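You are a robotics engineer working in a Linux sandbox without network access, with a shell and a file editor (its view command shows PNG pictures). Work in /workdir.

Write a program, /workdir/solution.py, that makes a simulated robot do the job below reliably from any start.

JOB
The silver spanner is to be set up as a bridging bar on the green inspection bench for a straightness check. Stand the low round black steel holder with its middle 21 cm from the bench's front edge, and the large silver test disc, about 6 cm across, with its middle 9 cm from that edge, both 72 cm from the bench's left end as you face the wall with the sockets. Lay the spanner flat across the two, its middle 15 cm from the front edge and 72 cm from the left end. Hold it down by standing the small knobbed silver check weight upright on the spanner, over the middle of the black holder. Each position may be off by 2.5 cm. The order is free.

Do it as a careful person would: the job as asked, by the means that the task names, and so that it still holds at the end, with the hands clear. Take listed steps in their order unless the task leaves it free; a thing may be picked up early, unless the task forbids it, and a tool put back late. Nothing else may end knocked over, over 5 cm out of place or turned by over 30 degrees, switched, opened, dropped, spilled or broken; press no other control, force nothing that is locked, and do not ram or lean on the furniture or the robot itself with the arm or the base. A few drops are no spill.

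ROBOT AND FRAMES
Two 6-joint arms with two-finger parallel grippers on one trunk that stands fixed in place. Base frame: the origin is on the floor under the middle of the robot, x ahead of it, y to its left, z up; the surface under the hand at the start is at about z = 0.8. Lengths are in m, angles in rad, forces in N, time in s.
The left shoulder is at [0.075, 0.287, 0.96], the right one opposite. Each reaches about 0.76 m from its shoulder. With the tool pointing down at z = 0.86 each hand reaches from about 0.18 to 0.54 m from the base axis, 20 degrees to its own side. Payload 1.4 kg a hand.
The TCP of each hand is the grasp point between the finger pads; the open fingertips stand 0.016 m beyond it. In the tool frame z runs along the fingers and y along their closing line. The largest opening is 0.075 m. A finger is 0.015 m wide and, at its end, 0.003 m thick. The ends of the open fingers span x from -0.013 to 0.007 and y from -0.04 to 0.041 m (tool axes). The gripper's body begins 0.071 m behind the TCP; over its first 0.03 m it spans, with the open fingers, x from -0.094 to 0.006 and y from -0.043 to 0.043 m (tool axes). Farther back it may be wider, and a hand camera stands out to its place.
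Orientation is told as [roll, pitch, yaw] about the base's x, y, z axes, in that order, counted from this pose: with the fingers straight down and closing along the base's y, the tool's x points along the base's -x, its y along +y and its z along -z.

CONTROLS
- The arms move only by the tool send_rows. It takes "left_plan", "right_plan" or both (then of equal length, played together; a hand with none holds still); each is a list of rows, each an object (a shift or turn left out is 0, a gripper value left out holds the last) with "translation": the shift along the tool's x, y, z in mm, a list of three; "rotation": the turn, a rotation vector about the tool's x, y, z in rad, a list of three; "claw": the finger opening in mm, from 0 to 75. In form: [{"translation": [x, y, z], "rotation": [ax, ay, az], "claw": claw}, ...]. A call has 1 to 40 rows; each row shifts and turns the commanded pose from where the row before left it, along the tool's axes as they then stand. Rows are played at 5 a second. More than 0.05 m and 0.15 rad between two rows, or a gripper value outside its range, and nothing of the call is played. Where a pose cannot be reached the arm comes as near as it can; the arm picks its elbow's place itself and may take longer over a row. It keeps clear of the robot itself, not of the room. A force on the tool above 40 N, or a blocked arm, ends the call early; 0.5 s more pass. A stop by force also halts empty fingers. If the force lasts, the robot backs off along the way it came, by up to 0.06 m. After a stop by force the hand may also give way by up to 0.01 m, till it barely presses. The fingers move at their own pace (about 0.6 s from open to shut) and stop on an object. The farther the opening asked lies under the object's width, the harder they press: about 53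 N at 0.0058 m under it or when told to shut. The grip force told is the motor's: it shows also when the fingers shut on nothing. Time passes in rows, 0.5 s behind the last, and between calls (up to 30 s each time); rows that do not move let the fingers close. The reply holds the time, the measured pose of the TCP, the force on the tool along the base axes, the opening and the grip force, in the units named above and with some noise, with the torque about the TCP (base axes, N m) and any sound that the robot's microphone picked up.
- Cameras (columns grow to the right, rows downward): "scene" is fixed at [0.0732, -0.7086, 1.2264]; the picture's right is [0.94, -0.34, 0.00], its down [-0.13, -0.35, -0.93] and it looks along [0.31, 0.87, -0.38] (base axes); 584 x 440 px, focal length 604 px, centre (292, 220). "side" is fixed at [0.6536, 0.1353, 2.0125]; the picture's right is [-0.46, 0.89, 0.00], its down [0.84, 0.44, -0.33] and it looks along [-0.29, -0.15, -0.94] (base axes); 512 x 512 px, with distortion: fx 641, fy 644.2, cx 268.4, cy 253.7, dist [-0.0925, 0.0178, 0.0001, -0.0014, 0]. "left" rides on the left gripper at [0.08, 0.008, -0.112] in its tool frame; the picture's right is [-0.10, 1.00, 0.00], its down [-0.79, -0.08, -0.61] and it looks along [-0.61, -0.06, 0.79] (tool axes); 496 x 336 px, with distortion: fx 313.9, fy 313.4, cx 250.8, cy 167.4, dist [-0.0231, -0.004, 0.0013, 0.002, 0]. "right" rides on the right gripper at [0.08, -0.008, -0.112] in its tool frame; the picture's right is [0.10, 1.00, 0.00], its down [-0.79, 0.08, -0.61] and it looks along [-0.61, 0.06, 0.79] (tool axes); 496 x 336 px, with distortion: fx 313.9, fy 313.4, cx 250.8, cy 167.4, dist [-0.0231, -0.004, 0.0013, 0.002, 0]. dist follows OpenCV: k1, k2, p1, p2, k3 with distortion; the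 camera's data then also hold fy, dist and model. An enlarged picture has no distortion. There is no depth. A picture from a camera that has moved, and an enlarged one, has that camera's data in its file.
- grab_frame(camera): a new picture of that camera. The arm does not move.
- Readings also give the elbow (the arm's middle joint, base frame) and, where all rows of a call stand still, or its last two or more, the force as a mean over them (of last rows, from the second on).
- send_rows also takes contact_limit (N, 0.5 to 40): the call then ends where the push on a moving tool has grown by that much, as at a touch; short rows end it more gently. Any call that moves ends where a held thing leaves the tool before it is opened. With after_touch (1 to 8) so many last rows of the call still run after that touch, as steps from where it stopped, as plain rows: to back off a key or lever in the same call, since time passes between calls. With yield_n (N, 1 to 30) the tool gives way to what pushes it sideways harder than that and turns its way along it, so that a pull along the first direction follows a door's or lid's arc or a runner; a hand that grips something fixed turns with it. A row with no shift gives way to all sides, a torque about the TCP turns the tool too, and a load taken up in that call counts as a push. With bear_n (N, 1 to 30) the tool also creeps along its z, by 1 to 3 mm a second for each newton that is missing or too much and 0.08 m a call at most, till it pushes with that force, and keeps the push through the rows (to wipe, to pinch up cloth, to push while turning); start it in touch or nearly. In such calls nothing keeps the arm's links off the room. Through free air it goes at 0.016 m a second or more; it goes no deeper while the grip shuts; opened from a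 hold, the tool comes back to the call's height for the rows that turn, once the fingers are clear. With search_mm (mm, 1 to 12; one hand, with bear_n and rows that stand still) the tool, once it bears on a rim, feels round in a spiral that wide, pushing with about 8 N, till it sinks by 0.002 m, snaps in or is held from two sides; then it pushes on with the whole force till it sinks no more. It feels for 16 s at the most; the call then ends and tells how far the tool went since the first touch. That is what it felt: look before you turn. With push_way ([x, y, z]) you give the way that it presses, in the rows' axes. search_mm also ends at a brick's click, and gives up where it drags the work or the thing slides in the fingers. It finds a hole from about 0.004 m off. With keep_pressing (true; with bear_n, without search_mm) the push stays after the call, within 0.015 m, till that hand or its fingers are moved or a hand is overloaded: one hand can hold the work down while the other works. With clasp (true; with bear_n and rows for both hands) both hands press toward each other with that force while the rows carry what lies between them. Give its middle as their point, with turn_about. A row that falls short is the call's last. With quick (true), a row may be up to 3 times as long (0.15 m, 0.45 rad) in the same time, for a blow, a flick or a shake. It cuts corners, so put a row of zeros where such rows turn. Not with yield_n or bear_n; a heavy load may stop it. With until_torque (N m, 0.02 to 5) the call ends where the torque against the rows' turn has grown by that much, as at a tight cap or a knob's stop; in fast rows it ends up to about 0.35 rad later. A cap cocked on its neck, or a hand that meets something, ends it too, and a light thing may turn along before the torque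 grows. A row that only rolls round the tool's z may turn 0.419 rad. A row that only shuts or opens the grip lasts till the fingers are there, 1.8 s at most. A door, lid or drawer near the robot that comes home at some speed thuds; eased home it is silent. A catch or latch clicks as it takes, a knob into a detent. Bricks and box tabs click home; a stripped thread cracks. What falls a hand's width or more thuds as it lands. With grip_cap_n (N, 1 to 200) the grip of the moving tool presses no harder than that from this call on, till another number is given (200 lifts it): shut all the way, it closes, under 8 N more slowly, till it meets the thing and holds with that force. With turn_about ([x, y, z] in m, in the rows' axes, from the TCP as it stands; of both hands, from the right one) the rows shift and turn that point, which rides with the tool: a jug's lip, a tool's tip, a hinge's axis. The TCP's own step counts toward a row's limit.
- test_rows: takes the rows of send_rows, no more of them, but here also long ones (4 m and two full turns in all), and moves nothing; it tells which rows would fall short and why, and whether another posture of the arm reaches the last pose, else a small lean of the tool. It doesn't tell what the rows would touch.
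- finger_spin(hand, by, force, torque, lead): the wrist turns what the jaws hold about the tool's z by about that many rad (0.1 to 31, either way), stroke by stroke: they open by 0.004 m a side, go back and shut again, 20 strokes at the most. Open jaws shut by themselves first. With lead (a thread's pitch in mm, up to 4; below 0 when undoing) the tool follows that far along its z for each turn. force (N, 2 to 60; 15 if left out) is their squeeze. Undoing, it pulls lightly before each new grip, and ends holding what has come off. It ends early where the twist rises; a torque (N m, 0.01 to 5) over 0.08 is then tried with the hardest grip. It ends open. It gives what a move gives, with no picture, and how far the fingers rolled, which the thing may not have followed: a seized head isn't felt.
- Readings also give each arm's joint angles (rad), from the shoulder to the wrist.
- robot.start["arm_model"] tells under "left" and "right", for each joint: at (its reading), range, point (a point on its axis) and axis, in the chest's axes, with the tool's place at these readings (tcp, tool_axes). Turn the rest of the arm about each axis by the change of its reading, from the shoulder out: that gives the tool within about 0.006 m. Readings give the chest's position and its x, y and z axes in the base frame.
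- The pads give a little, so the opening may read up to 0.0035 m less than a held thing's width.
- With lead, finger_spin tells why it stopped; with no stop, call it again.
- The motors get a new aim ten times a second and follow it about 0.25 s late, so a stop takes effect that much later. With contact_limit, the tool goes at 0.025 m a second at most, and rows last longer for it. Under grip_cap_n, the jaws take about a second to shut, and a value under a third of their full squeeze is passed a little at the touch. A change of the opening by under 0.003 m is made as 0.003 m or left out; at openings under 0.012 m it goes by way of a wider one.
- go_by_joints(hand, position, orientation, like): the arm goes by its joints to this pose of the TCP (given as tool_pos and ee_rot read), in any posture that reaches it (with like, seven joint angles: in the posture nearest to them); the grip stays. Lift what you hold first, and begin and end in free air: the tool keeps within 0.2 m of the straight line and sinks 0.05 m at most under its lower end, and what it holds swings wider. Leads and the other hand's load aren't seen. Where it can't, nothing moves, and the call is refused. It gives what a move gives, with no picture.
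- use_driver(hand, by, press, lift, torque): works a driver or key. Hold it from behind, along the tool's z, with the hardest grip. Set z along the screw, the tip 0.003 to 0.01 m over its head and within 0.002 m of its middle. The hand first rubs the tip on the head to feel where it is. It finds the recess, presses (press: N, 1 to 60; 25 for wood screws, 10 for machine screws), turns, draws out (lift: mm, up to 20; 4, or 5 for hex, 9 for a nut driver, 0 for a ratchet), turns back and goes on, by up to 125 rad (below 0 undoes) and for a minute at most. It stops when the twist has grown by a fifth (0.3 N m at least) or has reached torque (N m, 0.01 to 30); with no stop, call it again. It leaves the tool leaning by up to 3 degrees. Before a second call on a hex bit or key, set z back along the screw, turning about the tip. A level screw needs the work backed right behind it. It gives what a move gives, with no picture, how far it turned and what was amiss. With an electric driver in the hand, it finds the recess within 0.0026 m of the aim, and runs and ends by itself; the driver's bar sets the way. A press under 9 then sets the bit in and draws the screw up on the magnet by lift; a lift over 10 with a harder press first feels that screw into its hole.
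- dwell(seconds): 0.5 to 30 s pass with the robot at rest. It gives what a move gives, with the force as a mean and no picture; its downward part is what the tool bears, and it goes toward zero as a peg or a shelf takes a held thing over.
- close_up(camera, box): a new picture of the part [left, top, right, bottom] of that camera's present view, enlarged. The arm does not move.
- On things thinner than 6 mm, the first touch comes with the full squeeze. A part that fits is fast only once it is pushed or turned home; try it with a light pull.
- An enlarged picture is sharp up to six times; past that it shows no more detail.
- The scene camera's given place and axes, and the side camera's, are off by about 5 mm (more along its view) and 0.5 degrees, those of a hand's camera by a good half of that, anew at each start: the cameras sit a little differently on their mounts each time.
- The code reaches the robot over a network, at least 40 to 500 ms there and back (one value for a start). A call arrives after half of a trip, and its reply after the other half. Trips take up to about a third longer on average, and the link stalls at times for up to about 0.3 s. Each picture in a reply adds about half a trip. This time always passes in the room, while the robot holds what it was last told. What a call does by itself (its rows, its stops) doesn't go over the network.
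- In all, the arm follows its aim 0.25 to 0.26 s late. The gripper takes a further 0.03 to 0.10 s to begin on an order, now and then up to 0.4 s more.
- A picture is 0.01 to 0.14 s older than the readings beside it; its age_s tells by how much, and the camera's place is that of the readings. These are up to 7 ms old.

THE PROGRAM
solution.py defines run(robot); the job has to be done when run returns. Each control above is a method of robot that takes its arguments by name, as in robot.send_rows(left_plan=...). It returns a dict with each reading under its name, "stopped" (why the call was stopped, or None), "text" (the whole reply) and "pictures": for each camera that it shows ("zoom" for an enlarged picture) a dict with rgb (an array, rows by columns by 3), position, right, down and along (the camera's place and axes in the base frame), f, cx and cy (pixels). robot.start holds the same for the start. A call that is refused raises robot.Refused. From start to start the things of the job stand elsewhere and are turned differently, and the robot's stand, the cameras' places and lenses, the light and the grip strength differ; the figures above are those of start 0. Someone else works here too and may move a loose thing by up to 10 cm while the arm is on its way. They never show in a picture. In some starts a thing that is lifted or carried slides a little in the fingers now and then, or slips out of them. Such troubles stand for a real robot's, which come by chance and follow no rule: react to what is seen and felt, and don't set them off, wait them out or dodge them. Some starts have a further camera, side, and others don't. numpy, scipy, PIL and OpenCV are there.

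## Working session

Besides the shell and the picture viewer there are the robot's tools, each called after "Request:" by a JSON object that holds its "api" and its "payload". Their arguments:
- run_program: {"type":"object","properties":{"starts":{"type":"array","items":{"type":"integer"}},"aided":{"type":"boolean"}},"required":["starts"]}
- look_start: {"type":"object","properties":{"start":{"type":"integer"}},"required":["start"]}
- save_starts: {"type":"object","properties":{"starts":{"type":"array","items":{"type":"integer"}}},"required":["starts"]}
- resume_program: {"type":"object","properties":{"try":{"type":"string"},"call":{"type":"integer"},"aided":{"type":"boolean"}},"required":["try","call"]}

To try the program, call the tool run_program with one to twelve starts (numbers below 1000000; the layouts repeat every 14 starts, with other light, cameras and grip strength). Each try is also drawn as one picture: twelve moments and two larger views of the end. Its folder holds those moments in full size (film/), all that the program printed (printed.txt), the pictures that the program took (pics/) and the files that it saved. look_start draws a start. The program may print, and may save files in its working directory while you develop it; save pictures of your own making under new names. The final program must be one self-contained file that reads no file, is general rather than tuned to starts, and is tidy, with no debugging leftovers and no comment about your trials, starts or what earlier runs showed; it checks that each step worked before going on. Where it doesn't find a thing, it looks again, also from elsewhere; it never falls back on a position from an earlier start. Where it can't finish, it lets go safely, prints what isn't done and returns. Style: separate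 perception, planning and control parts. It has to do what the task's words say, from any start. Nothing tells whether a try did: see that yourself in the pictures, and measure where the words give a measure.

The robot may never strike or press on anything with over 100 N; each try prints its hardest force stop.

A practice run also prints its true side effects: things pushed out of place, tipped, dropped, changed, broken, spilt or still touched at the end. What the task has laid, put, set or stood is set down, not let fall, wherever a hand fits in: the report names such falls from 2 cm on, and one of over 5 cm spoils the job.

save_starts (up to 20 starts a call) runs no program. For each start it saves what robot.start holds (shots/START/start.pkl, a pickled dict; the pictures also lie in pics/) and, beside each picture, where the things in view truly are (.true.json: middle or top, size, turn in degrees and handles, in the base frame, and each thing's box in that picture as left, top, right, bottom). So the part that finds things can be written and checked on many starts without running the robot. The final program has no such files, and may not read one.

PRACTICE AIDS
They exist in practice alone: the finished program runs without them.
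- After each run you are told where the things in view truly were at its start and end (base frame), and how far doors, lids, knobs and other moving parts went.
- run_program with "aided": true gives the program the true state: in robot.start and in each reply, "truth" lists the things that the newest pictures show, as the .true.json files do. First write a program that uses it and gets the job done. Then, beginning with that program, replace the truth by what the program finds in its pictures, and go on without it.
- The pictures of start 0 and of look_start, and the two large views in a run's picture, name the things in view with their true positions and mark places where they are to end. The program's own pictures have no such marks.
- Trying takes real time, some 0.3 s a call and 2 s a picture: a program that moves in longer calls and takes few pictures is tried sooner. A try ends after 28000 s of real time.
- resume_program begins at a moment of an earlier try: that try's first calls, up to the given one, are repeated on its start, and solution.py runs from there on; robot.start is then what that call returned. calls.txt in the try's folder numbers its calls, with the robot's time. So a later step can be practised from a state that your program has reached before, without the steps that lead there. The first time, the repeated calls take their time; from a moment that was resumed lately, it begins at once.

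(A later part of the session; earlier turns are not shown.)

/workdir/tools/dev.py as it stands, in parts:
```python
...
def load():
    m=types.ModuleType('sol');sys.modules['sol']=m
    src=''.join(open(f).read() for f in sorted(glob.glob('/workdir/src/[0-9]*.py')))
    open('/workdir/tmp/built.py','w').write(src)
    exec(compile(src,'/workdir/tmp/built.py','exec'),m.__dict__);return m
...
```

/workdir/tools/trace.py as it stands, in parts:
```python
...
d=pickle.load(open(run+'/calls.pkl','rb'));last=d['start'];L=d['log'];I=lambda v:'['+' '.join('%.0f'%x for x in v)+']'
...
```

View /workdir/tmp/a.png

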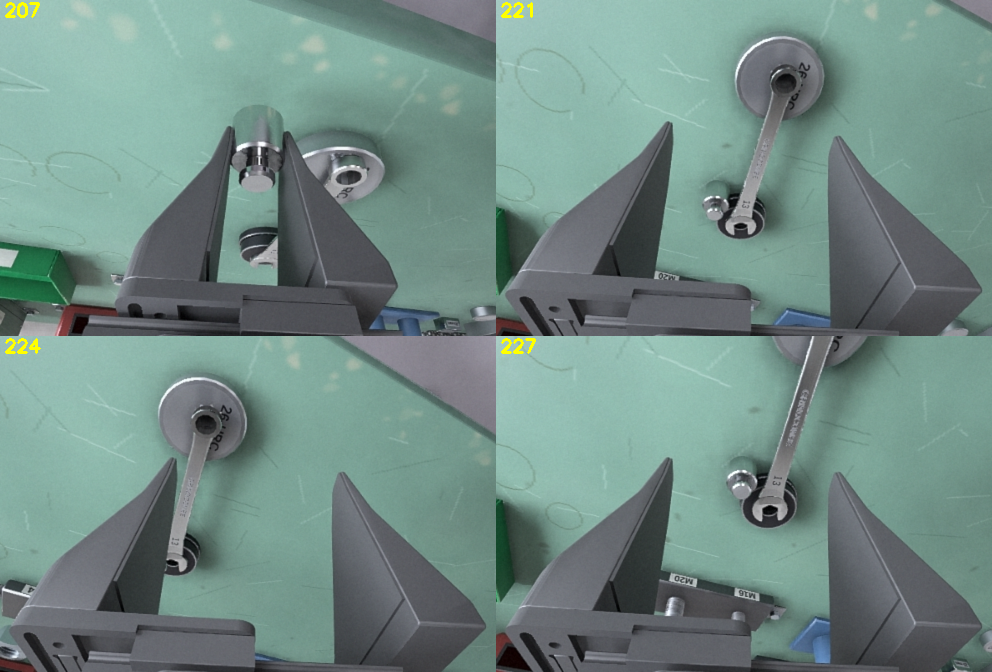

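```bash
cd /workdir; cat src/35_things.py; cat tools/replay.py; cat tmp/t33.py
```

```text
# ----------------------------------------------------------------------------
# Perception: the things of the job
# ----------------------------------------------------------------------------

def circle(radius, z, count, x=0.0):
    """Points on a level circle, and its tangents."""
    angles = (np.arange(count) + 0.5) * 2 * np.pi / count
    cos, sin, zero = np.cos(angles), np.sin(angles), np.zeros(count)
    return np.column_stack([x + radius * cos, radius * sin, zero + z]), np.column_stack([-sin, cos, zero])


class RoundShape:
    """A turned thing, standing on the origin. Its profile and its visible rims are (radius, height) in mm."""

    round = True

    def __init__(self, name, profile, rims, face, tones, sure):
        self.name, self.tones, self.sure = name, tones, sure
        self.profile, self.rims = np.array(profile) / 1000, np.array(rims) / 1000
        self.radius, self.height = self.profile.max(0)
        self.faces = np.vstack([circle(r / 1000, z / 1000, 8)[0] for r, z in face])
        self.corners = np.vstack([circle(r, z, 12)[0] for r, z in self.profile])
        self.discs = np.array([[0, 0, z, self.radius] for z in (0, 0.7 * self.height)])
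        self.lever = 0.6 * self.height

    def top_at(self, spots):
        """The height of its top at each spot; nan beside it."""
        return np.where(level_distance(spots, 0) < self.radius, self.height, np.nan)

    def surround(self, eye):
        """Spots on the bench beside the thing that it does not hide."""
        spots = circle(self.radius + 0.008, 0, 16)[0]
        return spots[spots[:, :2] @ eye[:2] > -0.3 * self.radius * np.linalg.norm(eye[:2])]

    def edges(self, eye):
        """Points and tangents of the edges seen from eye."""
        parts = [circle(r, z, int(12 + 900 * r)) for r, z in self.rims]
        across = np.cross(UP, eye) / (np.linalg.norm(eye[:2]) + 1e-9)
        for (r0, z0), (r1, z1) in zip(self.profile, self.profile[1:]):
            if r0 == r1 and np.linalg.norm(eye[:2]) > 0.5 * abs(eye[2]):
                for z, side in itertools.product(np.arange(z0 + 0.002, z1, 0.003), (-1, 1)):
                    parts.append(([side * r0 * across + z * UP], [UP]))
        points, tangents = (np.vstack(part) for part in zip(*parts))
        rays = (eye - points) / np.linalg.norm(eye - points, axis=1, keepdims=True)
        probes = points[:, None] + rays[:, None] * np.arange(0.002, 0.05, 0.002)[:, None]
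        walls = np.interp(probes[..., 2], self.profile[:, 1], self.profile[:, 0], left=0, right=0)
        seen = (np.linalg.norm(probes[..., :2], axis=2) > walls - 0.0004).all(1)
        return points[seen], tangents[seen]


class LyingLook:
    """How a polished round thing looks on its side, with its -x up.

    Its flanks mirror the bench, so that only a band along its top stands out.
    """

    tones = (1, 0.6)

    def __init__(self, shape):
        self.shape = shape
        self.zs = np.arange(0.002, shape.height, 0.003)
        self.radii = np.interp(self.zs, *shape.profile.T[::-1])
        self.faces = np.column_stack([-self.radii, 0 * self.zs, self.zs])

    def surround(self, eye):
        """Spots that are not in the band: beyond the foot, and beside the narrow parts."""
        radius, narrow = self.shape.radius, self.zs[self.radii < 0.7 * self.shape.radius]
        return np.array([[0, side * 1.2 * radius, z] for side in (-1, 1) for z in (-0.008, *narrow[1:])])

    def edges(self, eye):
        angles = np.arctan2(eye[1], -eye[0]) / 2 + np.linspace(-1, 1, 7) * np.pi / 4
        normals = np.column_stack([-np.cos(angles), np.sin(angles), 0 * angles])
        parts = [(r * normals + z * UP, np.cross(UP, normals)) for r, z in self.shape.rims]
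        parts += [(r * normals[[0, -1]] + z * UP, [UP, UP]) for r, z in zip(self.radii, self.zs)]
        return tuple(np.vstack(part) for part in zip(*parts))


class SpannerShape:
    """The spanner at rest on the origin, with x from its ring to its open head."""

    name, round, tones, sure = "spanner", False, (1, 0.5), 0.6
    height, lever = 0.009, 0.07
    RING_X, RING_RADIUS, RING_BORE = -0.0767, 0.0103, 0.007
    HEAD_X, HEAD_RADIUS, HEAD_TOP = 0.0723, 0.0147, 0.0058

    def __init__(self):
        xs = np.linspace(-0.064, 0.056, 25)
        halves = np.interp(xs, [-0.064, -0.058, 0, 0.04, 0.058], [0.0065, 0.006, 0.0066, 0.0072, 0.0093])
        shaft = np.column_stack([xs, halves, np.interp(xs, [-0.066, 0.058], [0.0062, 0.005])])
        parts = [(side, np.gradient(side, axis=0)) for side in (shaft, shaft * [1, -1, 1])]
        for x, radius, z, hidden in ((self.RING_X, self.RING_RADIUS, self.height, (0.8, 1.1)),
                                     (self.RING_X, self.RING_BORE, self.height, (1.1, 1.1)),
                                     (self.HEAD_X, self.HEAD_RADIUS, self.HEAD_TOP, (0.6, 0.75))):
            points, tangents = circle(radius, z, int(12 + 1200 * radius), x)
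            seen = (tangents[:, 1] < hidden[0]) & (tangents[:, 1] > -hidden[1])
            parts.append((points[seen], tangents[seen]))
        self.points, tangents = (np.vstack(part) for part in zip(*parts))
        self.tangents = tangents / np.linalg.norm(tangents, axis=1, keepdims=True)
        self.faces = shaft[::2] * [1, 0, 1]
        self.beside = np.vstack([(shaft[1::4] + [0, 0.008, 0]) * [1, side, 0] for side in (-1, 1)])
        self.corners = np.vstack([circle(radius, z, 12, x)[0] for z in (0, self.height)
                                  for x, radius in ((self.RING_X, self.RING_RADIUS), (self.HEAD_X, self.HEAD_RADIUS))])
        xs = np.linspace(self.RING_X, self.HEAD_X, 13)
        self.discs = np.column_stack([xs, 0 * xs, 0 * xs, np.where(xs > 0.06, self.HEAD_RADIUS, self.RING_RADIUS)])

    def top_at(self, spots):
        over = level_distance(spots[:, None], self.discs[:, :3]) < self.discs[:, 3]
        return np.where(over[:, 0], self.height, np.where(over.any(1), self.HEAD_TOP, np.nan))

    def surround(self, eye):
        return self.beside

    def edges(self, eye):
        return self.points, self.tangents


HOLDER = RoundShape("holder", profile=[(26, 0), (26, 6), (24, 6.1), (24, 18)],
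                    rims=[(26, 0), (25.7, 6), (23.6, 18), (7.2, 18)], face=[(12, 18), (19, 18)],
                    tones=(0, 1), sure=0.45)
DISC = RoundShape("disc", profile=[(32, 0), (32, 15)], rims=[(32, 0), (31.6, 14.7)], face=[(12, 15), (26, 15)],
                  tones=(1, 0.4), sure=0.45)
WEIGHT = RoundShape("weight", profile=[(12, 0), (12, 22), (10.8, 23), (4.5, 23.1), (4.5, 29), (7.5, 30.4),
                                       (7.5, 33.4), (6.3, 35)],
                    rims=[(12, 0), (11.6, 22.4), (6.9, 34.3)], face=[(4, 35), (9.5, 23)],
                    tones=(1, 1), sure=0.42)
SPANNER = SpannerShape()
SHAPES = (HOLDER, DISC, SPANNER, WEIGHT)


def toppled(shape, pose):
    return shape.round and pose.pitch > 0.8


def look_of(shape, pose):
    return LyingLook(shape) if toppled(shape, pose) else shape


def turns_freely(shape, pose):
    """Whether the thing is the same at any yaw."""
    return shape.round and not toppled(shape, pose)


def on_its_side(shape):
    """A round thing's pose when it lies on the origin and points along x."""
    return turned_pose([-0.3 * shape.height, 0, shape.radius], pitch=np.pi / 2)


class Evidence:
    """What a view shows at each pixel, and how well a shape at a pose agrees with that."""

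    def __init__(self, view, hidden=False, claimed=()):
        self.view, self.eye = view, view.eye
        self.known = view.clear(2) & framed(view.inside.shape, 2) & np.logical_not(hidden)
        brightness, greenness, redness = view.colours(0.7)
        slopes = sum((cv2.Sobel(layer, -1, 1, 0) / 8 + 1j * cv2.Sobel(layer, -1, 0, 1) / 8) ** 2
                     for layer in (brightness, 1.5 * greenness))
        slope = np.sqrt(slopes) * 10000
        thin = cv2.Canny(slope.real.astype(np.int16), slope.imag.astype(np.int16), 60, 60, L2gradient=True) > 0
        for edges in claimed:
            thin &= (slopes * edges.conj()).real >= -0.7 * np.abs(slopes)
        slopes *= (thin & self.known) / (np.abs(slopes) + 0.02 ** 2)
        self.doubled = np.dstack([slopes.real, slopes.imag]).astype(np.float32)
        self.ridges = {}
        green = view.bench_mask()
        level = np.median(brightness[green & self.known]) if (green & self.known).any() else brightness.mean()
        grey = np.clip((0.12 - greenness) / 0.05, 0, 1) * np.clip((0.4 - np.abs(redness)) / 0.15, 0, 1)
        dark = np.clip((level - brightness) / 0.3 + 0.3, 0, 1)
        kinds = np.dstack([grey * (1 - dark), grey * dark, green, self.known])
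        self.kinds = (kinds * self.known[..., None]).astype(np.float32)

    def _ridge(self, width):
        """Edge directions (doubled angles), spread over about that many pixels."""
        level = int(np.clip(round(2 * np.log2(width)), 0, 7))
        if level not in self.ridges:
            sigma = 2 ** (level / 2)
            self.ridges[level] = np.dstack([2.5 * sigma * blurred(self.doubled, sigma), self.known]).astype(np.float32)
        return self.ridges[level]

    def _pixels(self, points, places, axes):
        return self.view.project(places[:, None] + points @ axes.transpose(0, 2, 1), self.eye)

    def edge_support(self, edges, places, axes, slack):
        """For each pose the share of the edges in view that are found within slack, and the share in view."""
        points, tangents = edges
        pixels = self._pixels(points, places, axes)
        ways = (self._pixels(points + 0.01 * tangents, places, axes) - pixels) @ [1, 1j]
        ways = -ways ** 2 / (np.abs(ways) ** 2 + 1e-9)
        width = slack * self.view.K[0, 0] / np.linalg.norm(places.mean(0) - self.eye.p)
        found = sample(self._ridge(width), pixels)
        support = np.tanh(1.5 * (found[..., 0] * ways.real + found[..., 1] * ways.imag))
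        seen = found[..., 2].mean(1)
        return support.mean(1) / np.maximum(seen, 0.3), seen

    def colour_support(self, look, eye, places, axes):
        """For each pose the share of its face with the right colour, and that of green beside it."""
        face, beside = (sample(self.kinds, self._pixels(points, places, axes)).mean(1)
                        for points in (look.faces, look.surround(eye)))
        return face[:, :2] @ look.tones / np.maximum(face[:, 3], 0.3), beside[:, 2] / np.maximum(beside[:, 3], 0.3)

    def fit(self, shape, pose, moves, slack):
        """The best pose nearby; moves are the twists for a step of 1 m, and slack is the first step."""
        moves = np.array(moves, float)
        steps = np.array(list(itertools.product((0, -1, 1, -2, 2), repeat=len(moves)))) @ moves
        while slack > 0.0001:
            edges = look_of(shape, pose).edges(pose.local(self.eye.p))
            axes = Rotation.from_rotvec(slack * steps[:, 3:]).as_matrix() @ pose.R
            places = pose.p + slack * steps[:, :3]
            best = self.edge_support(edges, places, axes, slack)[0].argmax()
            pose, slack = Pose(places[best], axes[best]), slack * 0.55
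        return pose

    def rating(self, shape, pose, slack=0.0008, on_bench=True):
        """How well the shape at this pose agrees with the picture (0 to 1), and the share of it in view."""
        look, eye, places, axes = look_of(shape, pose), pose.local(self.eye.p), pose.p[None], pose.R[None]
        (support,), (seen,) = self.edge_support(look.edges(eye), places, axes, slack)
        (face,), (beside,) = self.colour_support(look, eye, places, axes)
        colour = min(1, 0.2 + 1.2 * face) * (min(1, 0.4 + 1.2 * beside) if on_bench else 1)
        return colour * support, seen

    def candidates(self, shape, near, within, posture, count=3):
        """Poses round a point, on a top at its height, at which this view may show the shape in that posture."""
        steps = np.arange(-within, within, 0.004)
        places = np.stack(np.broadcast_arrays(near[0] + steps[:, None], near[1] + steps, near[2]), -1).reshape(-1, 3)
        places = places[np.linalg.norm(places - self.eye.p, axis=1) < 0.55]
        look, free = look_of(shape, posture), turns_freely(shape, posture)
        spots = look.faces[::3] if free else posture.apply(look.faces)[:, 2].max() * UP[None]
        kinds = sample(self.kinds, self.view.project(places[:, None] + spots, self.eye))
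        places = places[kinds[..., :2].mean(1) @ look.tones > 0.35]
        if not len(places):
            return []
        if free:
            yaws = np.arctan2(self.eye.p[1] - places[:, 1], self.eye.p[0] - places[:, 0])
        else:
            yaws = np.arange(0, 2 * np.pi, 0.0055 / shape.lever)
            places, yaws = np.repeat(places, len(yaws), axis=0), np.tile(yaws, len(places))
        axes = Rotation.from_rotvec(yaws[:, None] * UP).as_matrix()
        places, axes = places + axes @ posture.p, axes @ posture.R
        face, beside = self.colour_support(look, np.array([0.2, 0, 0.25]), places, axes)
        scores = np.minimum(1, 0.2 + face) * np.minimum(1, 0.3 + beside)
        order = np.argsort(-scores)[:1200 if free else 2400]
        places, axes, scores = places[order], axes[order], scores[order]
        eyes = np.einsum("nji,nj->ni", axes, self.eye.p - places)
        ways = np.round(2 * eyes / np.linalg.norm(eyes, axis=1, keepdims=True)) @ [1, 5, 25]
        for alike in ways == np.unique(ways)[:, None]:
            support, seen = self.edge_support(look.edges(eyes[alike].mean(0)), places[alike], axes[alike], 0.002)
            scores[alike] *= support * seen
        poses = []
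        while len(poses) < count and scores.max() > 0.15:
            best = scores.argmax()
            poses.append(Pose(places[best], axes[best]))
            alike = free or axes[:, :, 1] @ axes[best, :, 1] > 0
            scores[alike & (np.linalg.norm(places - places[best], axis=1) < 0.015)] = 0
        return poses


def level_moves(shape, pose):
    """The twists by which a shape can lie elsewhere on a level top."""
    return np.diag([1, 1, 0, 0, 0, 1 / shape.lever])[[0, 1] if turns_freely(shape, pose) else [0, 1, 5]]
"""Recorded pictures with the recorded beliefs, for testing perception offline."""
import sys;sys.path.insert(0,'/workdir/tools')
from dev import *
SH={s.name:s for s in S.SHAPES};MID={'holder':.009,'disc':.0075,'spanner':.0045,'weight':.0175}
class Dummy:
    def __getattr__(s,n): return lambda *a,**k:None
def frames(run,which=None):
    d=pickle.load(open(glob.glob('/workdir/runs/'+run+'*')[0]+'/calls.pkl','rb'));L=d['log'];st=last=d['start']
    arms={h:S.ArmModel(st,h) for h in S.HANDS}
    for i,e in enumerate(L,1):
        r=e['reply']
        if 't' in r: last=r
        if e['call']!='grab_frame' or 'poses' not in e['before'] or i==len(L) or (which and i not in which): continue
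        h=e['kw']['camera'];B,A=e['before'],L[i]['before'];cam=S.HandCamera(st,h);cam.mount=S.Pose(*B['cams'][h][0]);cam.grey=B['cams'][h][1]
        v=S.View(r['pictures'][h],h,cam,arms[h],last);v.read=S.Pose(*A['tools'][h])
        sc=S.Scene.__new__(S.Scene);sc.map=sc.relief=Dummy();sc.corner=S.Pose(*B['corner'])
        sc.poses={SH[k]:S.Pose(*p) for k,p in B['poses'].items()};sc.missing={SH[k] for k in B['missing']}
        er=B.get('errand');held=S.Held(SH[er[0]],S.Pose(*er[2])) if er and er[2] is not None else None
        v.i,v.where,v.after,v.notes=i,e['where'],{SH[k]:S.Pose(*p) for k,p in A['poses'].items()},L[i]['notes']
        v.truth={SH[k]:t for k,n in N.items() for t in r.get('truth',[]) if t['name']==n}
        yield v,sc,held
def err(v,sh,q): return (q.apply([0,0,MID[sh.name]])-v.truth[sh]['centre'])*1000
import sys;sys.path.insert(0,'/workdir/tools')
from replay import *
import collections
low=collections.defaultdict(list);ph=collections.defaultdict(list)
for run in sorted(glob.glob('/workdir/runs/'+sys.argv[1])):
    name=run.split('/')[-1]
    for v,sc,held in frames(name):
        if not any(n[0]=='p' for n in v.notes): continue
        for sh in S.SHAPES:
            n=[x for x in v.notes if x[0]=='f' and x[1]==sh.name]
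            if len(n)<2 or sh not in v.truth: continue
            focus=len(n)>2 or n[0][4]<.7;sc.missing.discard(sh);rec=[];orig=sc._rating
            def noting(shape,ev,pose,*a): 
                r=orig(shape,ev,pose,*a);rec.append((pose,*r));return r
            sc._rating=noting;seen=sc.follow(sh,v,focus,held);del sc._rating
            q=sc.poses[sh];d=np.linalg.norm(q.p-v.after[sh].p)*1000
            if d>2.5 or not seen: print(name,v.i,v.where[-4:-2],sh.name,'focus' if focus else '','seen' if seen else 'MISSING' if sh in sc.missing else 'unseen','d%.0f'%d,'err',err(v,sh,q),'was',err(v,sh,v.after[sh]),'r',['%.2f/%.1f'%r[1:] for r in rec[:2]],'old %.2f/%.1f'%n[1][3:5])
            if len(rec)>1 and np.linalg.norm(rec[1][0].p-v.after[sh].p)<.004: low[sh.name+str(q.p[2]>.81)].append((rec[1][1],n[1][3],rec[1][2],n[1][4],np.linalg.norm(err(v,sh,q)),np.linalg.norm(err(v,sh,v.after[sh]))))
            ph[sh.name]+=[(r[1],name,v.i,'L' if S.toppled(sh,r[0]) else '') for r in rec[2:] if r[2]>.6 and not (name=='016_start16' and v.i>225) and np.linalg.norm(err(v,sh,r[0]))>15]
np.set_printoptions(precision=2)
for k,a in low.items(): a=np.array(a);print(k,len(a),'mean new/old/seen new/old',a.mean(0),'min',a.min(0),'phantoms',[('%.2f'%p[0],*p[1:]) for p in sorted(ph[k.replace('True','').replace('False','')])[::-1][:5]])
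```

```bash
cd /workdir; cat src/20_views.py; cat tools/recorder.py; cat mishap.sh; ls tools
```

```text
# ----------------------------------------------------------------------------
# Perception: pictures
# ----------------------------------------------------------------------------

def blurred(image, sigma):
    return cv2.GaussianBlur(image, (0, 0), sigma)


def masked_blur(image, mask, sigma):
    return blurred(image * mask, sigma) / (blurred(mask, sigma) + 1e-5)


def shrunk(mask, pixels):
    return cv2.erode(mask.astype(np.uint8), np.ones((2 * pixels + 1,) * 2, np.uint8)) > 0


def framed(shape, margin):
    return np.pad(np.ones((shape[0] - 2 * margin, shape[1] - 2 * margin), bool), margin)


def sample(image, pixels):
    """Bilinear samples at pixels [..., 2]; 0 outside the image."""
    flat = pixels.reshape(-1, 2).astype(np.float32)
    count, width = len(flat), 1024
    flat = np.vstack([flat, np.zeros((-count % width, 2), np.float32)])
    values = cv2.remap(image, flat.reshape(-1, width, 2), None, cv2.INTER_LINEAR)
    return values.reshape((-1,) + image.shape[2:])[:count].reshape(pixels.shape[:-1] + image.shape[2:])


class HandCamera:
    """Where a hand's camera sits on its tool, and what grey looks like to it."""

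    def __init__(self, start, hand):
        picture = start["pictures"][hand]
        eye = Pose(picture["position"], nearest_rotation([picture[axis] for axis in ("right", "down", "along")]))
        self.mount = reported_pose(start, hand).inverse() @ eye
        self.grey = np.ones(3, np.float32)


def reported_pose(reply, hand):
    turn = Rotation.from_euler("xyz", reply[hand + "_ee_rot"]).as_matrix()
    return Pose(reply[hand + "_tool_pos"], turn @ FINGERS_DOWN)


def reported_joints(reply, hand):
    return np.array(reply[hand + "_joint angles"])[MOVING_JOINTS]


class View:
    """A hand camera's picture without distortion, and the pose of the tool that took it."""

    def __init__(self, picture, hand, camera, arm, reply):
        self.hand, self.camera, self.arm = hand, camera, arm
        self.K = np.array([[picture["f"], 0, picture["cx"] - 0.5],
                           [0, picture.get("fy", picture["f"]), picture["cy"] - 0.5], [0, 0, 1.0]])
        self.rgb = np.ascontiguousarray(picture["rgb"], np.uint8)
        self.inside = np.ones(self.rgb.shape[:2], bool)
        if "dist" in picture:
            maps = cv2.initUndistortRectifyMap(self.K, np.array(picture["dist"], float), None, self.K,
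                                               self.rgb.shape[1::-1], cv2.CV_32FC1)
            self.inside = cv2.remap(self.inside.astype(np.uint8), *maps, cv2.INTER_NEAREST) > 0
            self.rgb = cv2.remap(self.rgb, *maps, cv2.INTER_CUBIC, borderMode=cv2.BORDER_REPLICATE)
        self.read = reported_pose(reply, hand)
        self.basis = arm.error_basis(reported_joints(reply, hand))
        self.opening = reply[hand + "_width"]
        self.residue = np.zeros(6)

    @property
    def tool(self):
        return self.read.twisted(self.basis @ self.arm.terms + self.residue)

    @property
    def eye(self):
        return self.tool @ self.camera.mount

    def project(self, points, eye=None):
        seen = (eye or self.eye).local(points) @ self.K.T
        return seen[..., :2] / np.maximum(seen[..., 2:], 1e-3)

    def on_plane(self, pixels, z=BENCH_Z):
        eye = self.eye
        rays = np.concatenate([pixels, np.ones(pixels.shape[:-1] + (1,))], -1) @ (eye.R @ np.linalg.inv(self.K)).T
        return eye.p + rays * (z - eye.p[2]) / np.minimum(rays[..., 2:], -1e-3)

    def outline_mask(self, bodies, eye):
        """The pixels covered by convex bodies, each given by its corners."""
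        mask = np.zeros(self.rgb.shape[:2], np.uint8)
        for corners in bodies:
            pixels = np.clip(self.project(corners, eye), -5000, 5000)
            cv2.fillConvexPoly(mask, cv2.convexHull(np.round(pixels).astype(np.int32)), 1)
        return mask > 0

    def edge_picture(self, points, tangents):
        """Edges, given by points some millimetres apart, drawn with their directions as doubled angles."""
        picture = np.zeros(self.rgb.shape[:2] + (2,), np.float32)
        strokes = np.clip(self.project(points[:, None] + tangents[:, None] * [[-0.003], [0.003]]), -5000, 5000)
        width = int(1 + 0.004 * self.K[0, 0] / np.linalg.norm(points.mean(0) - self.eye.p))
        for start, end in strokes:
            angle = 2 * np.angle((end - start) @ [1, 1j])
            cv2.line(picture, np.round(start).astype(int), np.round(end).astype(int),
                     (np.cos(angle), np.sin(angle)), width)
        return picture @ np.array([1, 1j], np.complex64)

    def gripper_mask(self):
        bodies = [finger_corners(self.opening, 1), finger_corners(self.opening, -1), body_corners(self.opening)]
        return self.outline_mask(bodies, self.camera.mount)

    def clear(self, margin=3):
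        """The pixels that show the room and not the gripper."""
        return shrunk(self.inside & ~self.gripper_mask(), margin)

    def colours(self, sigma=0.8):
        """Log brightness, greenness and redness (both 0 for grey things) of each pixel."""
        logs = np.log(blurred(self.rgb.astype(np.float32), sigma) / self.camera.grey + 6)
        return logs.mean(2), logs[..., 1] - 0.5 * (logs[..., 0] + logs[..., 2]), logs[..., 0] - logs[..., 2]

    def bench_mask(self):
        """The pixels with the muted green of the bench."""
        brightness, greenness, _ = self.colours(1.2)
        return (greenness > 0.085) & (greenness < 0.42) & (brightness > 3.5)


def fingertip_pixel(green, expected):
    """The top of the finger's outline near the expected pixel, in a picture of greenness."""
    half, scale = 32, 4
    u, v = np.round(expected).astype(int)
    window = blurred(green, 0.6)[v - half:v + half, u - half:u + half]
    window = cv2.resize(window, None, fx=scale, fy=scale, interpolation=cv2.INTER_CUBIC)
    labels, _ = ndimage.label(window < 0.5 * np.median(window[:half * scale]))
    at_foot = labels[-1][labels[-1] > 0]
    if not len(at_foot):
        return None
    rows, columns = np.nonzero(labels == np.bincount(at_foot).argmax())
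    if rows.min() == 0:
        return None
    top = np.array([columns[rows < rows.min() + 2 * scale].mean() + 0.5, rows.min()])
    return top / scale - 0.5 + [u - half, v - half]


def calibrate_camera(camera, views):
    """Find the camera's colour cast, and its true place on the tool, from the open fingers."""
    view = views[0]
    stack = np.array([each.rgb for each in views], np.float32)
    grey = np.median(stack.mean(0)[shrunk(view.gripper_mask(), 14)], axis=0)
    camera.grey = (grey / grey.mean()).astype(np.float32)
    stack /= camera.grey
    green = np.percentile(stack[..., 1] - 0.5 * (stack[..., 0] + stack[..., 2]), (50, 65, 80), axis=0).mean(0)
    tips = np.array([[0.006, side * (FULL_OPENING / 2 + 0.0019), 0.0156] for side in (-1, 1)])
    seen = [fingertip_pixel(green.astype(np.float32), pixel) for pixel in view.project(tips, camera.mount)]
    if any(pixel is None for pixel in seen):
        return False
    fit = optimize.least_squares(lambda shift: (view.project(tips, camera.mount.shifted(shift)) - seen).ravel(),
                                 np.zeros(3), x_scale=0.001)
    if np.abs(fit.fun).max() > 3 or np.linalg.norm(fit.x) > 0.016:
        return False
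    camera.mount = camera.mount.shifted(fit.x)
    return True




# dev only: record every call and the program's beliefs
import pickle, sys as _sys
_notes = []
_P = lambda p: p and (p.p.copy(), p.R.copy())
def _state(scene):
    return dict(poses={k.name: _P(p) for k, p in scene.poses.items()}, missing=[k.name for k in scene.missing], corner=_P(scene.corner))
class _Rec:
    def __init__(s, robot):
        s.robot, s.start, s.Refused, s.log = robot, robot.start, robot.Refused, []
    def __getattr__(s, name):
        def call(**kw):
            reply = getattr(s.robot, name)(**kw)
            f, where, belief = _sys._getframe(1), [], {}
            while f:
                where.append(f.f_code.co_name); me = f.f_locals.get('self')
                if isinstance(me, Job):
                    belief['tools'] = {n: _P(h.tool) for n, h in me.hands.items()}
                    belief['cams'] = {n: (_P(h.camera.mount), h.camera.grey) for n, h in me.hands.items()}
                    if me.scene: belief.update(_state(me.scene))
                if isinstance(me, Errand):
                    belief['errand'] = (me.shape.name, me.hand.name, me.held and _P(me.held.on_tool))
                f = f.f_back
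            s.log.append(dict(call=name, kw=kw, reply=dict(reply), where=where[::-1][-9:], before=belief, notes=_notes[:]))
            del _notes[:]
            return reply
        return call
_rating = Scene._rating
def _noting(self, shape, evidence, pose, *a, **k):
    r = _rating(self, shape, evidence, pose, *a, **k)
    if _sys._getframe(1).f_code.co_name == 'follow': _notes.append(('f', shape.name, pose.p, float(r[0]), float(r[1])))
    return r
Scene._rating = _noting
_erating = Evidence.rating
def _enoting(self, shape, pose, *a, **k):
    r = _erating(self, shape, pose, *a, **k)
    if _sys._getframe(2).f_code.co_name == 'update': _notes.append(('h', shape.name, pose.p, float(r[0]), float(r[1])))
    return r
Evidence.rating = _enoting
_place = BenchMap.place
def _placing(self, view, *a):
    r = _place(self, view, *a); _notes.append(('p', r, view.residue)); return r
BenchMap.place = _placing
_run = run
def run(robot):
    rec = _Rec(robot)
    try:
        _run(rec)
    finally:
        pickle.dump(dict(start=dict(robot.start), log=rec.log), open('calls.pkl', 'wb'))
#!/bin/sh
cd /workdir && ./build.sh dev && sed "s/@@/$1/" tools/mishap.py >> solution.py
calls.py
dev.py
ed.py
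exp_head.py
geo.py
joints.py
kin.py
map.npz
mishap.py
mont.py
odd.py
pics.py
recorder.py
replay.py
summ.py
tex.py
trace.py
```

```bash
cd /workdir; cat > tmp/t40.py <<'E'
import sys;sys.path.insert(0,'/workdir/tools')
from dev import *
for run in sorted(glob.glob('/workdir/runs/01*')):
    try: d=pickle.load(open(run+'/calls.pkl','rb'))
    except Exception: continue
    L=d['log'];prev={};took=None;n=0
    for i,e in enumerate(L,1):
        r=e['reply'];er=e['before'].get('errand')
        if 't' not in r or not er: continue
        h=er[1];w=r[h+'_width']
        if 'take' in e['where'] and e['call']=='send_rows': took=(i,r['t']);prev[h]=w;n+=1;continue
        if er[2] is not None and took and 'let_go' not in e['where']:
            if abs(w-prev[h])>.0006 or r['stopped']:
                print(run[14:],i,'errand',n,er[0],'/'.join(e['where'][-5:-3]),'dt %.0f'%(r['t']-took[1]),'w %.1f->%.1f'%(prev[h]*1000,w*1000),(r['stopped'] or '')[:50], len(e['kw'].get(h+'_plan',[])))
            prev[h]=w
E
python3 tmp/t40.py; python3 tools/trace.py 018_start25 | grep -v survey | cut -c1-170 | sed -n 1,200p | grep -n -B2 -A6 "left the tool\|MISSING" | head -90
```

```text
011_start2 49 errand 1 holder run/carry dt 7 w 49.7->0.0 stopped in row 6 (right hand): the held thing left 6
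011_start2 122 errand 4 disc run/carry dt 7 w 63.2->64.1  10
011_start2 124 errand 4 disc settle/move dt 9 w 64.1->0.0 stopped in row 1 (right hand): the held thing left 7
012_start9 79 errand 2 disc run/carry dt 8 w 63.1->0.0 stopped in row 4 (right hand): the held thing left 4
014_start14 148 errand 4 weight move/run dt 11 w 23.0->55.1  1
014_start17 77 errand 2 disc settle/move dt 3 w 63.0->0.0 stopped in row 4 (right hand): the held thing left 4
014_start17 167 errand 5 weight move/run dt 8 w 23.0->54.9  1
014_start19 77 errand 2 disc settle/move dt 2 w 62.8->0.0 stopped in row 4 (right hand): the held thing left 4
014_start19 100 errand 3 disc _bad_carry/carry dt 8 w 62.8->62.1  4
014_start19 158 errand 5 weight move/run dt 12 w 23.2->55.4  1
015_start17 53 errand 1 holder run/carry dt 4 w 49.6->41.2  4
015_start17 54 errand 1 holder run/carry dt 5 w 41.2->0.0 stopped in row 1 (right hand): the held thing left 3
016_start15 189 errand 4 weight move/run dt 20 w 23.0->55.0  1
016_start16 215 errand 5 weight move/run dt 14 w 23.3->55.3  1
016_start18 193 errand 4 weight move/run dt 18 w 23.0->55.2  1
017_start16 216 errand 5 weight move/run dt 14 w 23.3->55.3  1
017_start20 191 errand 4 weight move/run dt 14 w 22.9->54.9  1
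017_start20 218 errand 5 weight _bad_carry/carry dt 12 w 22.9->0.0 stopped in row 4 (right hand): the held thing left 5
017_start21 193 errand 4 weight move/run dt 18 w 23.2->55.2  1
018_start22 119 errand 2 disc _bad_carry/carry dt 12 w 61.4->0.0 stopped in row 4 (right hand): the held thing left 4
018_start22 208 errand 5 weight _bad_carry/carry dt 8 w 23.1->13.8  6
018_start23 184 errand 4 weight move/run dt 20 w 23.0->55.2  1
018_start24 186 errand 4 weight move/run dt 16 w 22.7->54.9  1
018_start25 185 errand 4 weight move/run dt 22 w 23.4->55.3  1
018_start25 207 errand 5 weight settle/move dt 6 w 22.7->0.0 stopped in row 2 (left hand): the held thing left  2
018_start25 279 errand 7 weight _bad_carry/carry dt 14 w 23.4->0.0 stopped in row 4 (right hand): the held thing left 5
018_start25 297 errand 8 weight settle/move dt 4 w 23.1->24.5  4
018_start25 298 errand 8 weight settle/move dt 5 w 24.5->13.6  1
018_start26 154 errand 3 spanner move/run dt 16 w 12.6->45.5  1
25-177 r check_hold  W[-1 1 0] t0/0 z26 r71,71/0.6
26-183 r check_hold map W[0 0 -0] t0/0 z37 r70,74/0.6
27:190 r inspect map h[1 3 0] r52,37,40/0.4 d[1 1 0] r64,68,65/0.9 s[1 2 1] r0,0,0/1.0 MISSING w[-1 2 0] r-3,7,52/1.0 JUMP37
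28-193 r inspect map s[1 -0 1] r70,79,0/0.6
29-197 l reach NOMAP s[-0 5 1] r42,72/1.0 w[-2 4 0] r31,52,32/0.7
30-200 l reach NOMAP w[-2 4 0] r31,24,32/0.6
31-205 l check_hold  W[-2 3 -0] t90/90 z12 r35,49/1.0
32:207 369 l carry/settle 2 cmd [ 2.9 -3.2  9. ] got [ 3.6 -3.8 10.9] F [1 -0 -3] w 0.0 stopped in row 2 (left hand): the held thing left the tool; the comman
33-212 l inspect map d[-0 2 0] r69,70,72/0.9 s[0 1 1] r2,81,81/1.0 JUMP9 w[1 2 0] r15,21,49/0.9 JUMP14
34-215 l reach map w[1 2 0] r51,53,53/1.0
35-219 l reach map w[1 3 0] r52,55,55/1.0
36-224 l check_hold  W[-0 1 0] t90/90 z12 r26,52/0.9
37-228 l check_hold  W[2 2 1] t90/90 z45 r45,51/0.8
38-236 l check_hold map W[1 2 -1] t10/11 z26 r56,54/0.7
--
45-272 r check_hold  W[0 2 -0] t0/0 z0 r63,69/0.6
46-276 r check_hold  W[2 1 1] t0/0 z30 r80,81/0.6
47:279 491 r _bad_carry/carry 5 cmd [ 15.2 -63.8  14.5] got [ 13.9 -56.   17.9] F [-1 0 -0] w 0.0 stopped in row 4 (right hand): the held thing left the tool; the comma
48-284 r inspect map h[0 2 0] r47,58,27/0.5 d[0 1 0] r59,62,66/0.9 s[1 -0 1] r60,77,77/0.9 w[1 2 -0] r-2,1,53/1.0 JUMP45
49-288 l reach map w[1 2 -0] r50,51,51/0.9
50-291 l reach NOMAP w[0 1 -0] r39,57,57/0.8
51-296 l check_hold  W[1 1 -1] t0/0 z-0 r53,68/0.6
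52-307 l inspect map h[1 -0 0] r61,70,70/0.3 d[-0 2 0] r67,70,70/0.9 s[0 1 1] r64,81,81/1.0 w[1 1 -0] r52,58,57/1.0
53-310 l reach map w[1 1 -0] r47,48,47/0.8
```

```bash
cd /workdir; python3 tools/trace.py 018_start25 268 400 -m | cut -c1-190; tail -5 runs/018_start25/printed.txt
```

```text
268 474 r reach/settle 3 cmd [  2.8   2.1 -17.7] got [  2.8   2.  -18. ] F [1 0 2] w 54.9 
269 476 r reach/settle 3 cmd [-0.2  2.  -5.6] got [ 1.2  2.7 -4.5] F [-0 -1 1] w 54.9 
270 477 r take/grip 1 cmd [0. 0. 0.] got [-0.6 -0.8 -2.1] F [-1 0 1] w 23.4 
272 r check_hold  W[0 2 -0] t0/0 z0 r63,69/0.6
273 481 r carry/settle 4 cmd [ 4.6 -2.5 36.4] got [-2.3 -5.3 13.9] F [-6 -6 -3] w 23.4 
274 483 r carry/settle 2 cmd [ 1.5  4.7 11.1] got [ 1.8  4.2 13.1] F [1 -0 -2] w 23.4 
276 r check_hold  W[2 1 1] t0/0 z30 r80,81/0.6
277 487 r _bad_carry/carry 4 cmd [ 15.4  -2.7 -13.1] got [16.8  0.8 -0.1] F [-9 -7 -2] w 23.4 
278 489 r _bad_carry/carry 5 cmd [ 13.2 -33.3   2.8] got [ 10.1 -34.7  -9.9] F [7 5 -0] w 23.4 
279 491 r _bad_carry/carry 5 cmd [ 15.2 -63.8  14.5] got [ 13.9 -56.   17.9] F [-1 0 -0] w 0.0 stopped in row 4 (right hand): the held thing left the tool; the comma
280 493 r let_go/grip 1 cmd [0. 0. 0.] got [-0.3 -0.4  0. ] F [-3 -1 -1] w 54.9 
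281 494 r let_go 3 cmd [-3.9  0.1 39.6] got [-5.4 -2.2 29.1] F [-0 1 -3] w 54.9 
282 497 r travel/travel 6 cmd [-122.3  -24.9    7.6] got [-115.3  -28.6   27. ] F [8 5 1] w 74.9 
284 r inspect map h[0 2 0] r47,58,27/0.5 d[0 1 0] r59,62,66/0.9 s[1 -0 1] r60,77,77/0.9 w[1 2 -0] r-2,1,53/1.0 JUMP45
285 504 r travel/travel 15 cmd [ -47.8 -409.9   27. ] got [-102.2 -381.6   55.2] F [5 -1 0] w 74.9 
286 509 l travel/travel 19 cmd [ 416.6 -331.4 -239.5] got [ 202.3 -479.9 -111.3] F [-2 1 0] w 54.9 
288 l reach map w[1 2 -0] r50,51,51/0.9
289 514 l reach/settle 5 cmd [ -0.7 -11.2 -32.3] got [  2.1 -12.7 -28.9] F [2 -2 1] w 54.9 
291 l reach NOMAP w[0 1 -0] r39,57,57/0.8
292 518 l reach/settle 3 cmd [  2.8  -5.6 -18.8] got [  1.8  -6.4 -17.3] F [0 -0 1] w 54.9 
293 520 l reach/settle 4 cmd [ 3.7 -3.6 -3.8] got [ 0.2 -1.3 -8.8] F [-6 5 1] w 54.9 
294 521 l take/grip 1 cmd [0. 0. 0.] got [ 1.4 -0.8  0.3] F [-1 2 1] w 23.4 
296 l check_hold  W[1 1 -1] t0/0 z-0 r53,68/0.6
297 525 l carry/settle 4 cmd [ 2.4 -0.2 38.7] got [-2.4  0.9 23.1] F [4 -2 -4] w 24.5 
298 526 l carry/settle 1 cmd [6.1 1.9 5.5] got [4.5 1.1 4.9] F [4 -2 -1] w 13.6 
299 527 l let_go/lower 1 cmd [-2.7  1.7 -5.1] got [-1.3  0.8 -2. ] F [7 -4 -3] w 13.6 
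300 529 l let_go/lower 1 cmd [ -2.5   1.6 -14. ] got [ 0.7  0.3 -1.8] F [-5 3 -0] w 13.6 
301 530 l let_go/lower 1 cmd [-0.1  0.  -2.5] got [ 0.4 -0.4  0. ] F [-0 0 2] w 13.6 
302 531 l let_go/lower 1 cmd [-0.   0.  -2.5] got [ 1.1 -0.3 -0.2] F [0 -1 3] w 13.6 
303 533 l let_go/grip 1 cmd [0. 0. 0.] got [ 0.5 -0.4 -1.8] F [-0 -0 1] w 54.9 
304 535 l let_go 4 cmd [-2.4  9.7 62.3] got [-6.2 11.9 46.3] F [-2 1 -3] w 54.9 
305 538 l travel/travel 11 cmd [-128.2   42.1    2.3] got [-134.9   -7.1   37.7] F [-0 0 -2] w 74.9 
307 l inspect map h[1 -0 0] r61,70,70/0.3 d[-0 2 0] r67,70,70/0.9 s[0 1 1] r64,81,81/1.0 w[1 1 -0] r52,58,57/1.0
308 545 l travel/travel 11 cmd [105.7  67.4 -52.6] got [130.7  12.3 -49.3] F [4 -2 -0] w 54.9 
310 l reach map w[1 1 -0] r47,48,47/0.8
311 549 l reach/settle 5 cmd [  2.2  -9.7 -43.8] got [  4.8  -8.1 -35.2] F [-1 0 1] w 54.9 
312 550 l reach/settle 1 cmd [2.5 0.3 1.6] got [ 1.1  0.8 -0.1] F [-5 3 0] w 54.9 
313 552 l reach/settle 1 cmd [ 2.7 -2.8 13. ] got [ 1.5 -1.1  1.3] F [5 -3 -2] w 54.9 
315 l reach NOMAP w[0 0 -0] r37,54,52/0.8
316 556 l reach/settle 3 cmd [  0.1  -7.7 -24.8] got [ -0.7  -7.2 -15.3] F [-5 3 0] w 54.9 
317 557 l reach/settle 4 cmd [ 1.5 -1.9 -7.2] got [ 2.8 -4.4 -3.6] F [-4 2 2] w 54.9 
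318 559 l reach/settle 3 cmd [-4.   4.2 -6.8] got [ 0.2  0.1 -4.2] F [-2 1 1] w 54.9 
319 560 l take/grip 1 cmd [0. 0. 0.] got [ 0.   0.6 -0.8] F [-3 1 1] w 22.7 
321 l check_hold  W[1 1 -1] t0/0 z0 r64,69/0.7
322 564 l carry/settle 4 cmd [ 5.3  0.9 41.1] got [-3.9  4.8 20.4] F [4 -3 -4] w 22.7 
323 566 l carry/settle 2 cmd [ 5.9 -5.1  8.3] got [ 4.2 -2.6  6.9] F [4 -3 -2] w 22.7 
325 l check_hold  W[2 2 1] t0/1 z27 r66,66/0.6
326 570 l _bad_carry/carry 5 cmd [-34.1  20.9  -5.7] got [-31.   17.2  -1.3] F [8 -4 -2] w 22.7 
327 572 l _bad_carry/carry 5 cmd [  4.2 -19.2  -8.4] got [  7.7 -17.   -1.2] F [-1 2 -0] w 22.7 
328 574 l _bad_carry/carry 5 cmd [ 32.4 -49.4  10.2] got [ 36.1 -45.9  12. ] F [-6 6 -2] w 22.7 
330 l check_hold map W[1 0 1] t0/0 z38 r74,77/0.6
331 578 l set_down/settle 2 cmd [ 1.8 -1.5 -4.5] got [ 1.5 -1.4 -2.5] F [-4 4 -0] w 22.7 
332 579 l set_down/settle 1 cmd [-3.4  3.4 -6.7] got [-1.5  0.7 -5.2] F [-2 1 1] w 22.7 
333 580 l set_down/settle 1 cmd [ 2.3 -2.7 16.4] got [-2.   2.8 -0.9] F [-4 4 -4] w 22.7 
334 582 l set_down/settle 1 cmd [ 3.7 -3.3  3.7] got [ 2.5 -3.6  3. ] F [6 -5 -2] w 22.7 
336 l check_hold  W[1 1 1] t0/0 z32 r75,78/0.6
337 586 l set_down/lower 4 cmd [ -4.8   5.6 -25.5] got [ 0.8  0.1 -7.1] F [-2 1 1] w 22.7 
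338 587 l set_down/lower 1 cmd [-0.  0. -3.] got [-0.1 -0.4 -1.1] F [-1 2 2] w 22.7 
339 588 l let_go/grip 1 cmd [0. 0. 0.] got [ 1.7 -1.3  1. ] F [1 -2 2] w 54.9 
340 590 l let_go 4 cmd [-9.2  4.2 58.1] got [-7.4  4.6 47.2] F [-3 3 -1] w 54.9 
341 593 l travel/travel 7 cmd [-148.1   43.4   -4.2] got [-146.1   38.    35.5] F [2 -2 -1] w 74.9 
343 l inspect map h[2 2 0] r66,73,72/0.4 d[-0 2 0] r73,73,74/0.9 s[0 1 1] r79,80,80/0.9 w[0 1 1] r48,55,57/1.0
344 600 l travel/travel 19 cmd [ -7.1 530.4  36.6] got [-73.  502.1  59.8] F [4 2 2] w 74.9 
mishap; looking again
the left arm did not finish a move: stopped in row 2 (left hand): the held thing left the tool; the commanded pose is now the measured one; looking again
the right arm did not finish a move: stopped in row 4 (right hand): the held thing left the tool; the commanded pose is now the measured one; looking again
the weight is not properly in the fingers; looking again
The bridging bar is set up.
```

```bash
cd /workdir; cat tools/ed.py tools/dev.py tools/mishap.py tools/pics.py; diff <(cat src/[0-9]*.py) <(cat bak/src_f/[0-9]*.py) | head -30
```

```text
def sub(f,a,b):
    f='/workdir/src/'+f if not f.startswith('/') else f
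    s=open(f).read();assert s.count(a)==1,(f,a,s.count(a));open(f,'w').write(s.replace(a,b))
def span(f,a,b,new):
    """replace from a up to (not including) b; b None = end of file"""
    f='/workdir/src/'+f if not f.startswith('/') else f
    s=open(f).read();assert s.count(a)==1,(f,a,s.count(a));i=s.index(a);j=len(s) if b is None else s.index(b,i);open(f,'w').write(s[:i]+new+s[j:])
import sys,glob,pickle,types,time
import numpy as np,cv2
np.set_printoptions(suppress=True,linewidth=200,precision=1)
def load():
    m=types.ModuleType('sol');sys.modules['sol']=m
    src=''.join(open(f).read() for f in sorted(glob.glob('/workdir/src/[0-9]*.py')))
    open('/workdir/tmp/built.py','w').write(src)
    exec(compile(src,'/workdir/tmp/built.py','exec'),m.__dict__);return m
S=load()
def read(run):
    d=pickle.load(open(f'/workdir/runs/{run}/log.pkl','rb'));st=d['start']
    arms={h:S.ArmModel(st,h) for h in S.HANDS};cams={h:S.HandCamera(st,h) for h in S.HANDS}
    V=[];last=st;T={t['name']:t for t in st.get('truth',[])}
    for e in d['log']:
        r=e['reply']
        if 't' in r: last=r
        if 'T' in e: T={**e['T'],**T}
        for k,p in r.get('pictures',{}).items():
            if k in S.HANDS or (k=='zoom' and e.get('cam') in S.HANDS):
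                h=e['hand'];v=S.View(p,h,cams[h],arms[h],last);v.tag=e['tag'];v.truth={t['name']:t for t in r.get('truth',[])};V.append(v)
    return st,arms,cams,V,T
def sheet(ims,n,out='/workdir/tmp/a.png',scale=1):
    ims=[cv2.resize(i,None,fx=scale,fy=scale,interpolation=cv2.INTER_AREA) if scale!=1 else i for i in ims]
    H=max(i.shape[0] for i in ims);W=max(i.shape[1] for i in ims);M=np.zeros(((len(ims)+n-1)//n*H,n*W,3),np.uint8)
    for k,i in enumerate(ims): M[k//n*H:k//n*H+i.shape[0],k%n*W:k%n*W+i.shape[1]]=i if i.ndim==3 else i[...,None]
    cv2.imwrite(out,M[:,:,::-1])
ref=np.load('/workdir/tools/map.npz')
def prepared(run):
    """survey-calibrated views (cached)"""
    st,arms,cams,V,T=read(run);sv=[v for v in V if v.tag=='sweep'][:20]
    for h in S.HANDS: S.calibrate_camera(cams[h],[v for v in sv if v.hand==h])
    M=S.BenchMap(sv)
    b=T['inspection bench front']['top'];R=S.Sheet(np.round([b[0]*1000-180,b[1]*1000-500]),S.blurred(ref['t'],0.7),ref['ok'].astype(np.float32))
    f=R.match(M.sheet,30);A,_=cv2.estimateAffine2D(f[0][:,:2]*1000,f[1][:,:2]*1000,ransacReprojThreshold=5)
    tomap=lambda p:np.r_[(A@np.r_[p[0]*1000,p[1]*1000,1])/1000,p[2]]
    return st,arms,cams,V,T,sv,M,tomap
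RUNS=['007_start%d'%i for i in (0,2,3,5,6,7)]
N={'holder':'threaded bolt holder','disc':'hardness test block','spanner':'spanner','weight':'check weight'}
def crop(v,sh,q,txt='',half=50,k=3):
    c=v.project(q.apply([0,0,sh.height/2]));M=np.array([[k,0,k*(half-c[0])],[0,k,k*(half-c[1])]],float)
    im=cv2.warpAffine(v.rgb,M,(2*half*k,)*2,flags=cv2.INTER_CUBIC)
    for p in v.project(q.apply(S.look_of(sh,q).edges(q.local(v.eye.p))[0])): cv2.circle(im,tuple(np.round((M@np.r_[p,1])*16).astype(int).tolist()),12,(255,0,0),-1,cv2.LINE_AA,4)
    cv2.putText(im,txt,(2,12),0,.45,(255,255,0));return im
def scene_of(path):
    sc,arms=pickle.load(open(path,'rb'));SH={s.name:s for s in S.SHAPES}
    sc.poses={SH[k.name]:p for k,p in sc.poses.items()};sc.missing={SH[k.name] for k in sc.missing};return sc,arms


# dev only: the program's own hand lets a thing go badly once, to practise the recovery
_MISHAP = "@@"
_done = []
_carry = Errand.carry
def _bad_carry(self, start, end):
    rng = np.random.default_rng(int(1e7 * abs(self.hand.robot.start['left_tool_pos'][0]) + 1e4 * self.hand.reply['t']))
    kind = _MISHAP if len(_MISHAP) == 1 else _MISHAP[int(1e4 * abs(self.hand.robot.start['left_tool_pos'][1])) % len(_MISHAP)]
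    if _done or self.shape is not {'A': WEIGHT, 'B': WEIGHT, 'C': SPANNER}[kind] or not self.plan.to_goal:
        return _carry(self, start, end)
    _done.append(1)
    if kind == 'A':
        _carry(self, start, Pose(start.p + rng.uniform(0.1, 0.55) * (end.p - start.p) * [1, 1, 0], start.R))
        now, a = self.carried(), rng.uniform(-np.pi, np.pi)
        for k in range(16):
            axis = heading(a + 0.4 * k)
            tool = self.tool_for(Pose(now.p, rotation(1.05 * axis) @ now.R))
            if self.hand.arm.solve(tool, self.hand.joints) is not None and tool.R[2, 2] < -0.55:
                break
        self.hand.move(tool, 0.01)
    else:
        _carry(self, start, end)
        side = rng.choice([-1, 1])
        shift = [rng.uniform(-0.015, 0.005), side * rng.uniform(0.008, 0.02), 0.014]
        self.hand.settle(self.tool_for(end.twisted(np.r_[shift, 0, 0, rng.uniform(-0.4, 0.4) * (kind == 'C')])), 0.008)
    print('mishap', kind, 'at', self.carried().p.round(3), 'call', len(self.hand.robot.log))
    self.hand.grip(self.plan.opening)
    self.check_hold() if False else None
    self.note_place()
    raise Trouble('mishap')
Errand.carry = _bad_carry
"""pics.py RUN i j ...: the pictures of these calls"""
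import sys;sys.path.insert(0,'/workdir/tools')
from dev import *
d=pickle.load(open(glob.glob('/workdir/runs/'+sys.argv[1]+'*')[0]+'/calls.pkl','rb'));L=d['log'];ims=[]
for i in map(int,sys.argv[2:]):
    e=L[i-1];im=e['reply']['pictures'][e['kw']['camera']]['rgb'].copy();cv2.putText(im,str(i),(4,16),0,.6,(255,255,0),2);ims.append(im)
sheet(ims,3 if len(ims)>4 else 2)
1064,1065c1064
<         rating_before, seen = self._rating(shape, evidence, believed)
<         if seen < (0.25 if focus else 0.7):
---
>         if self._rating(shape, evidence, believed)[1] < (0.25 if focus else 0.7):
1069,1070c1068
<         shifted = level_distance(pose.p, believed.p) > 0.005 and rating > rating_before + 0.25
<         if rating < 0.7 * shape.sure or not (focus or shifted):
---
>         if rating < 0.7 * shape.sure or not (focus or level_distance(pose.p, believed.p) > 0.005):
```

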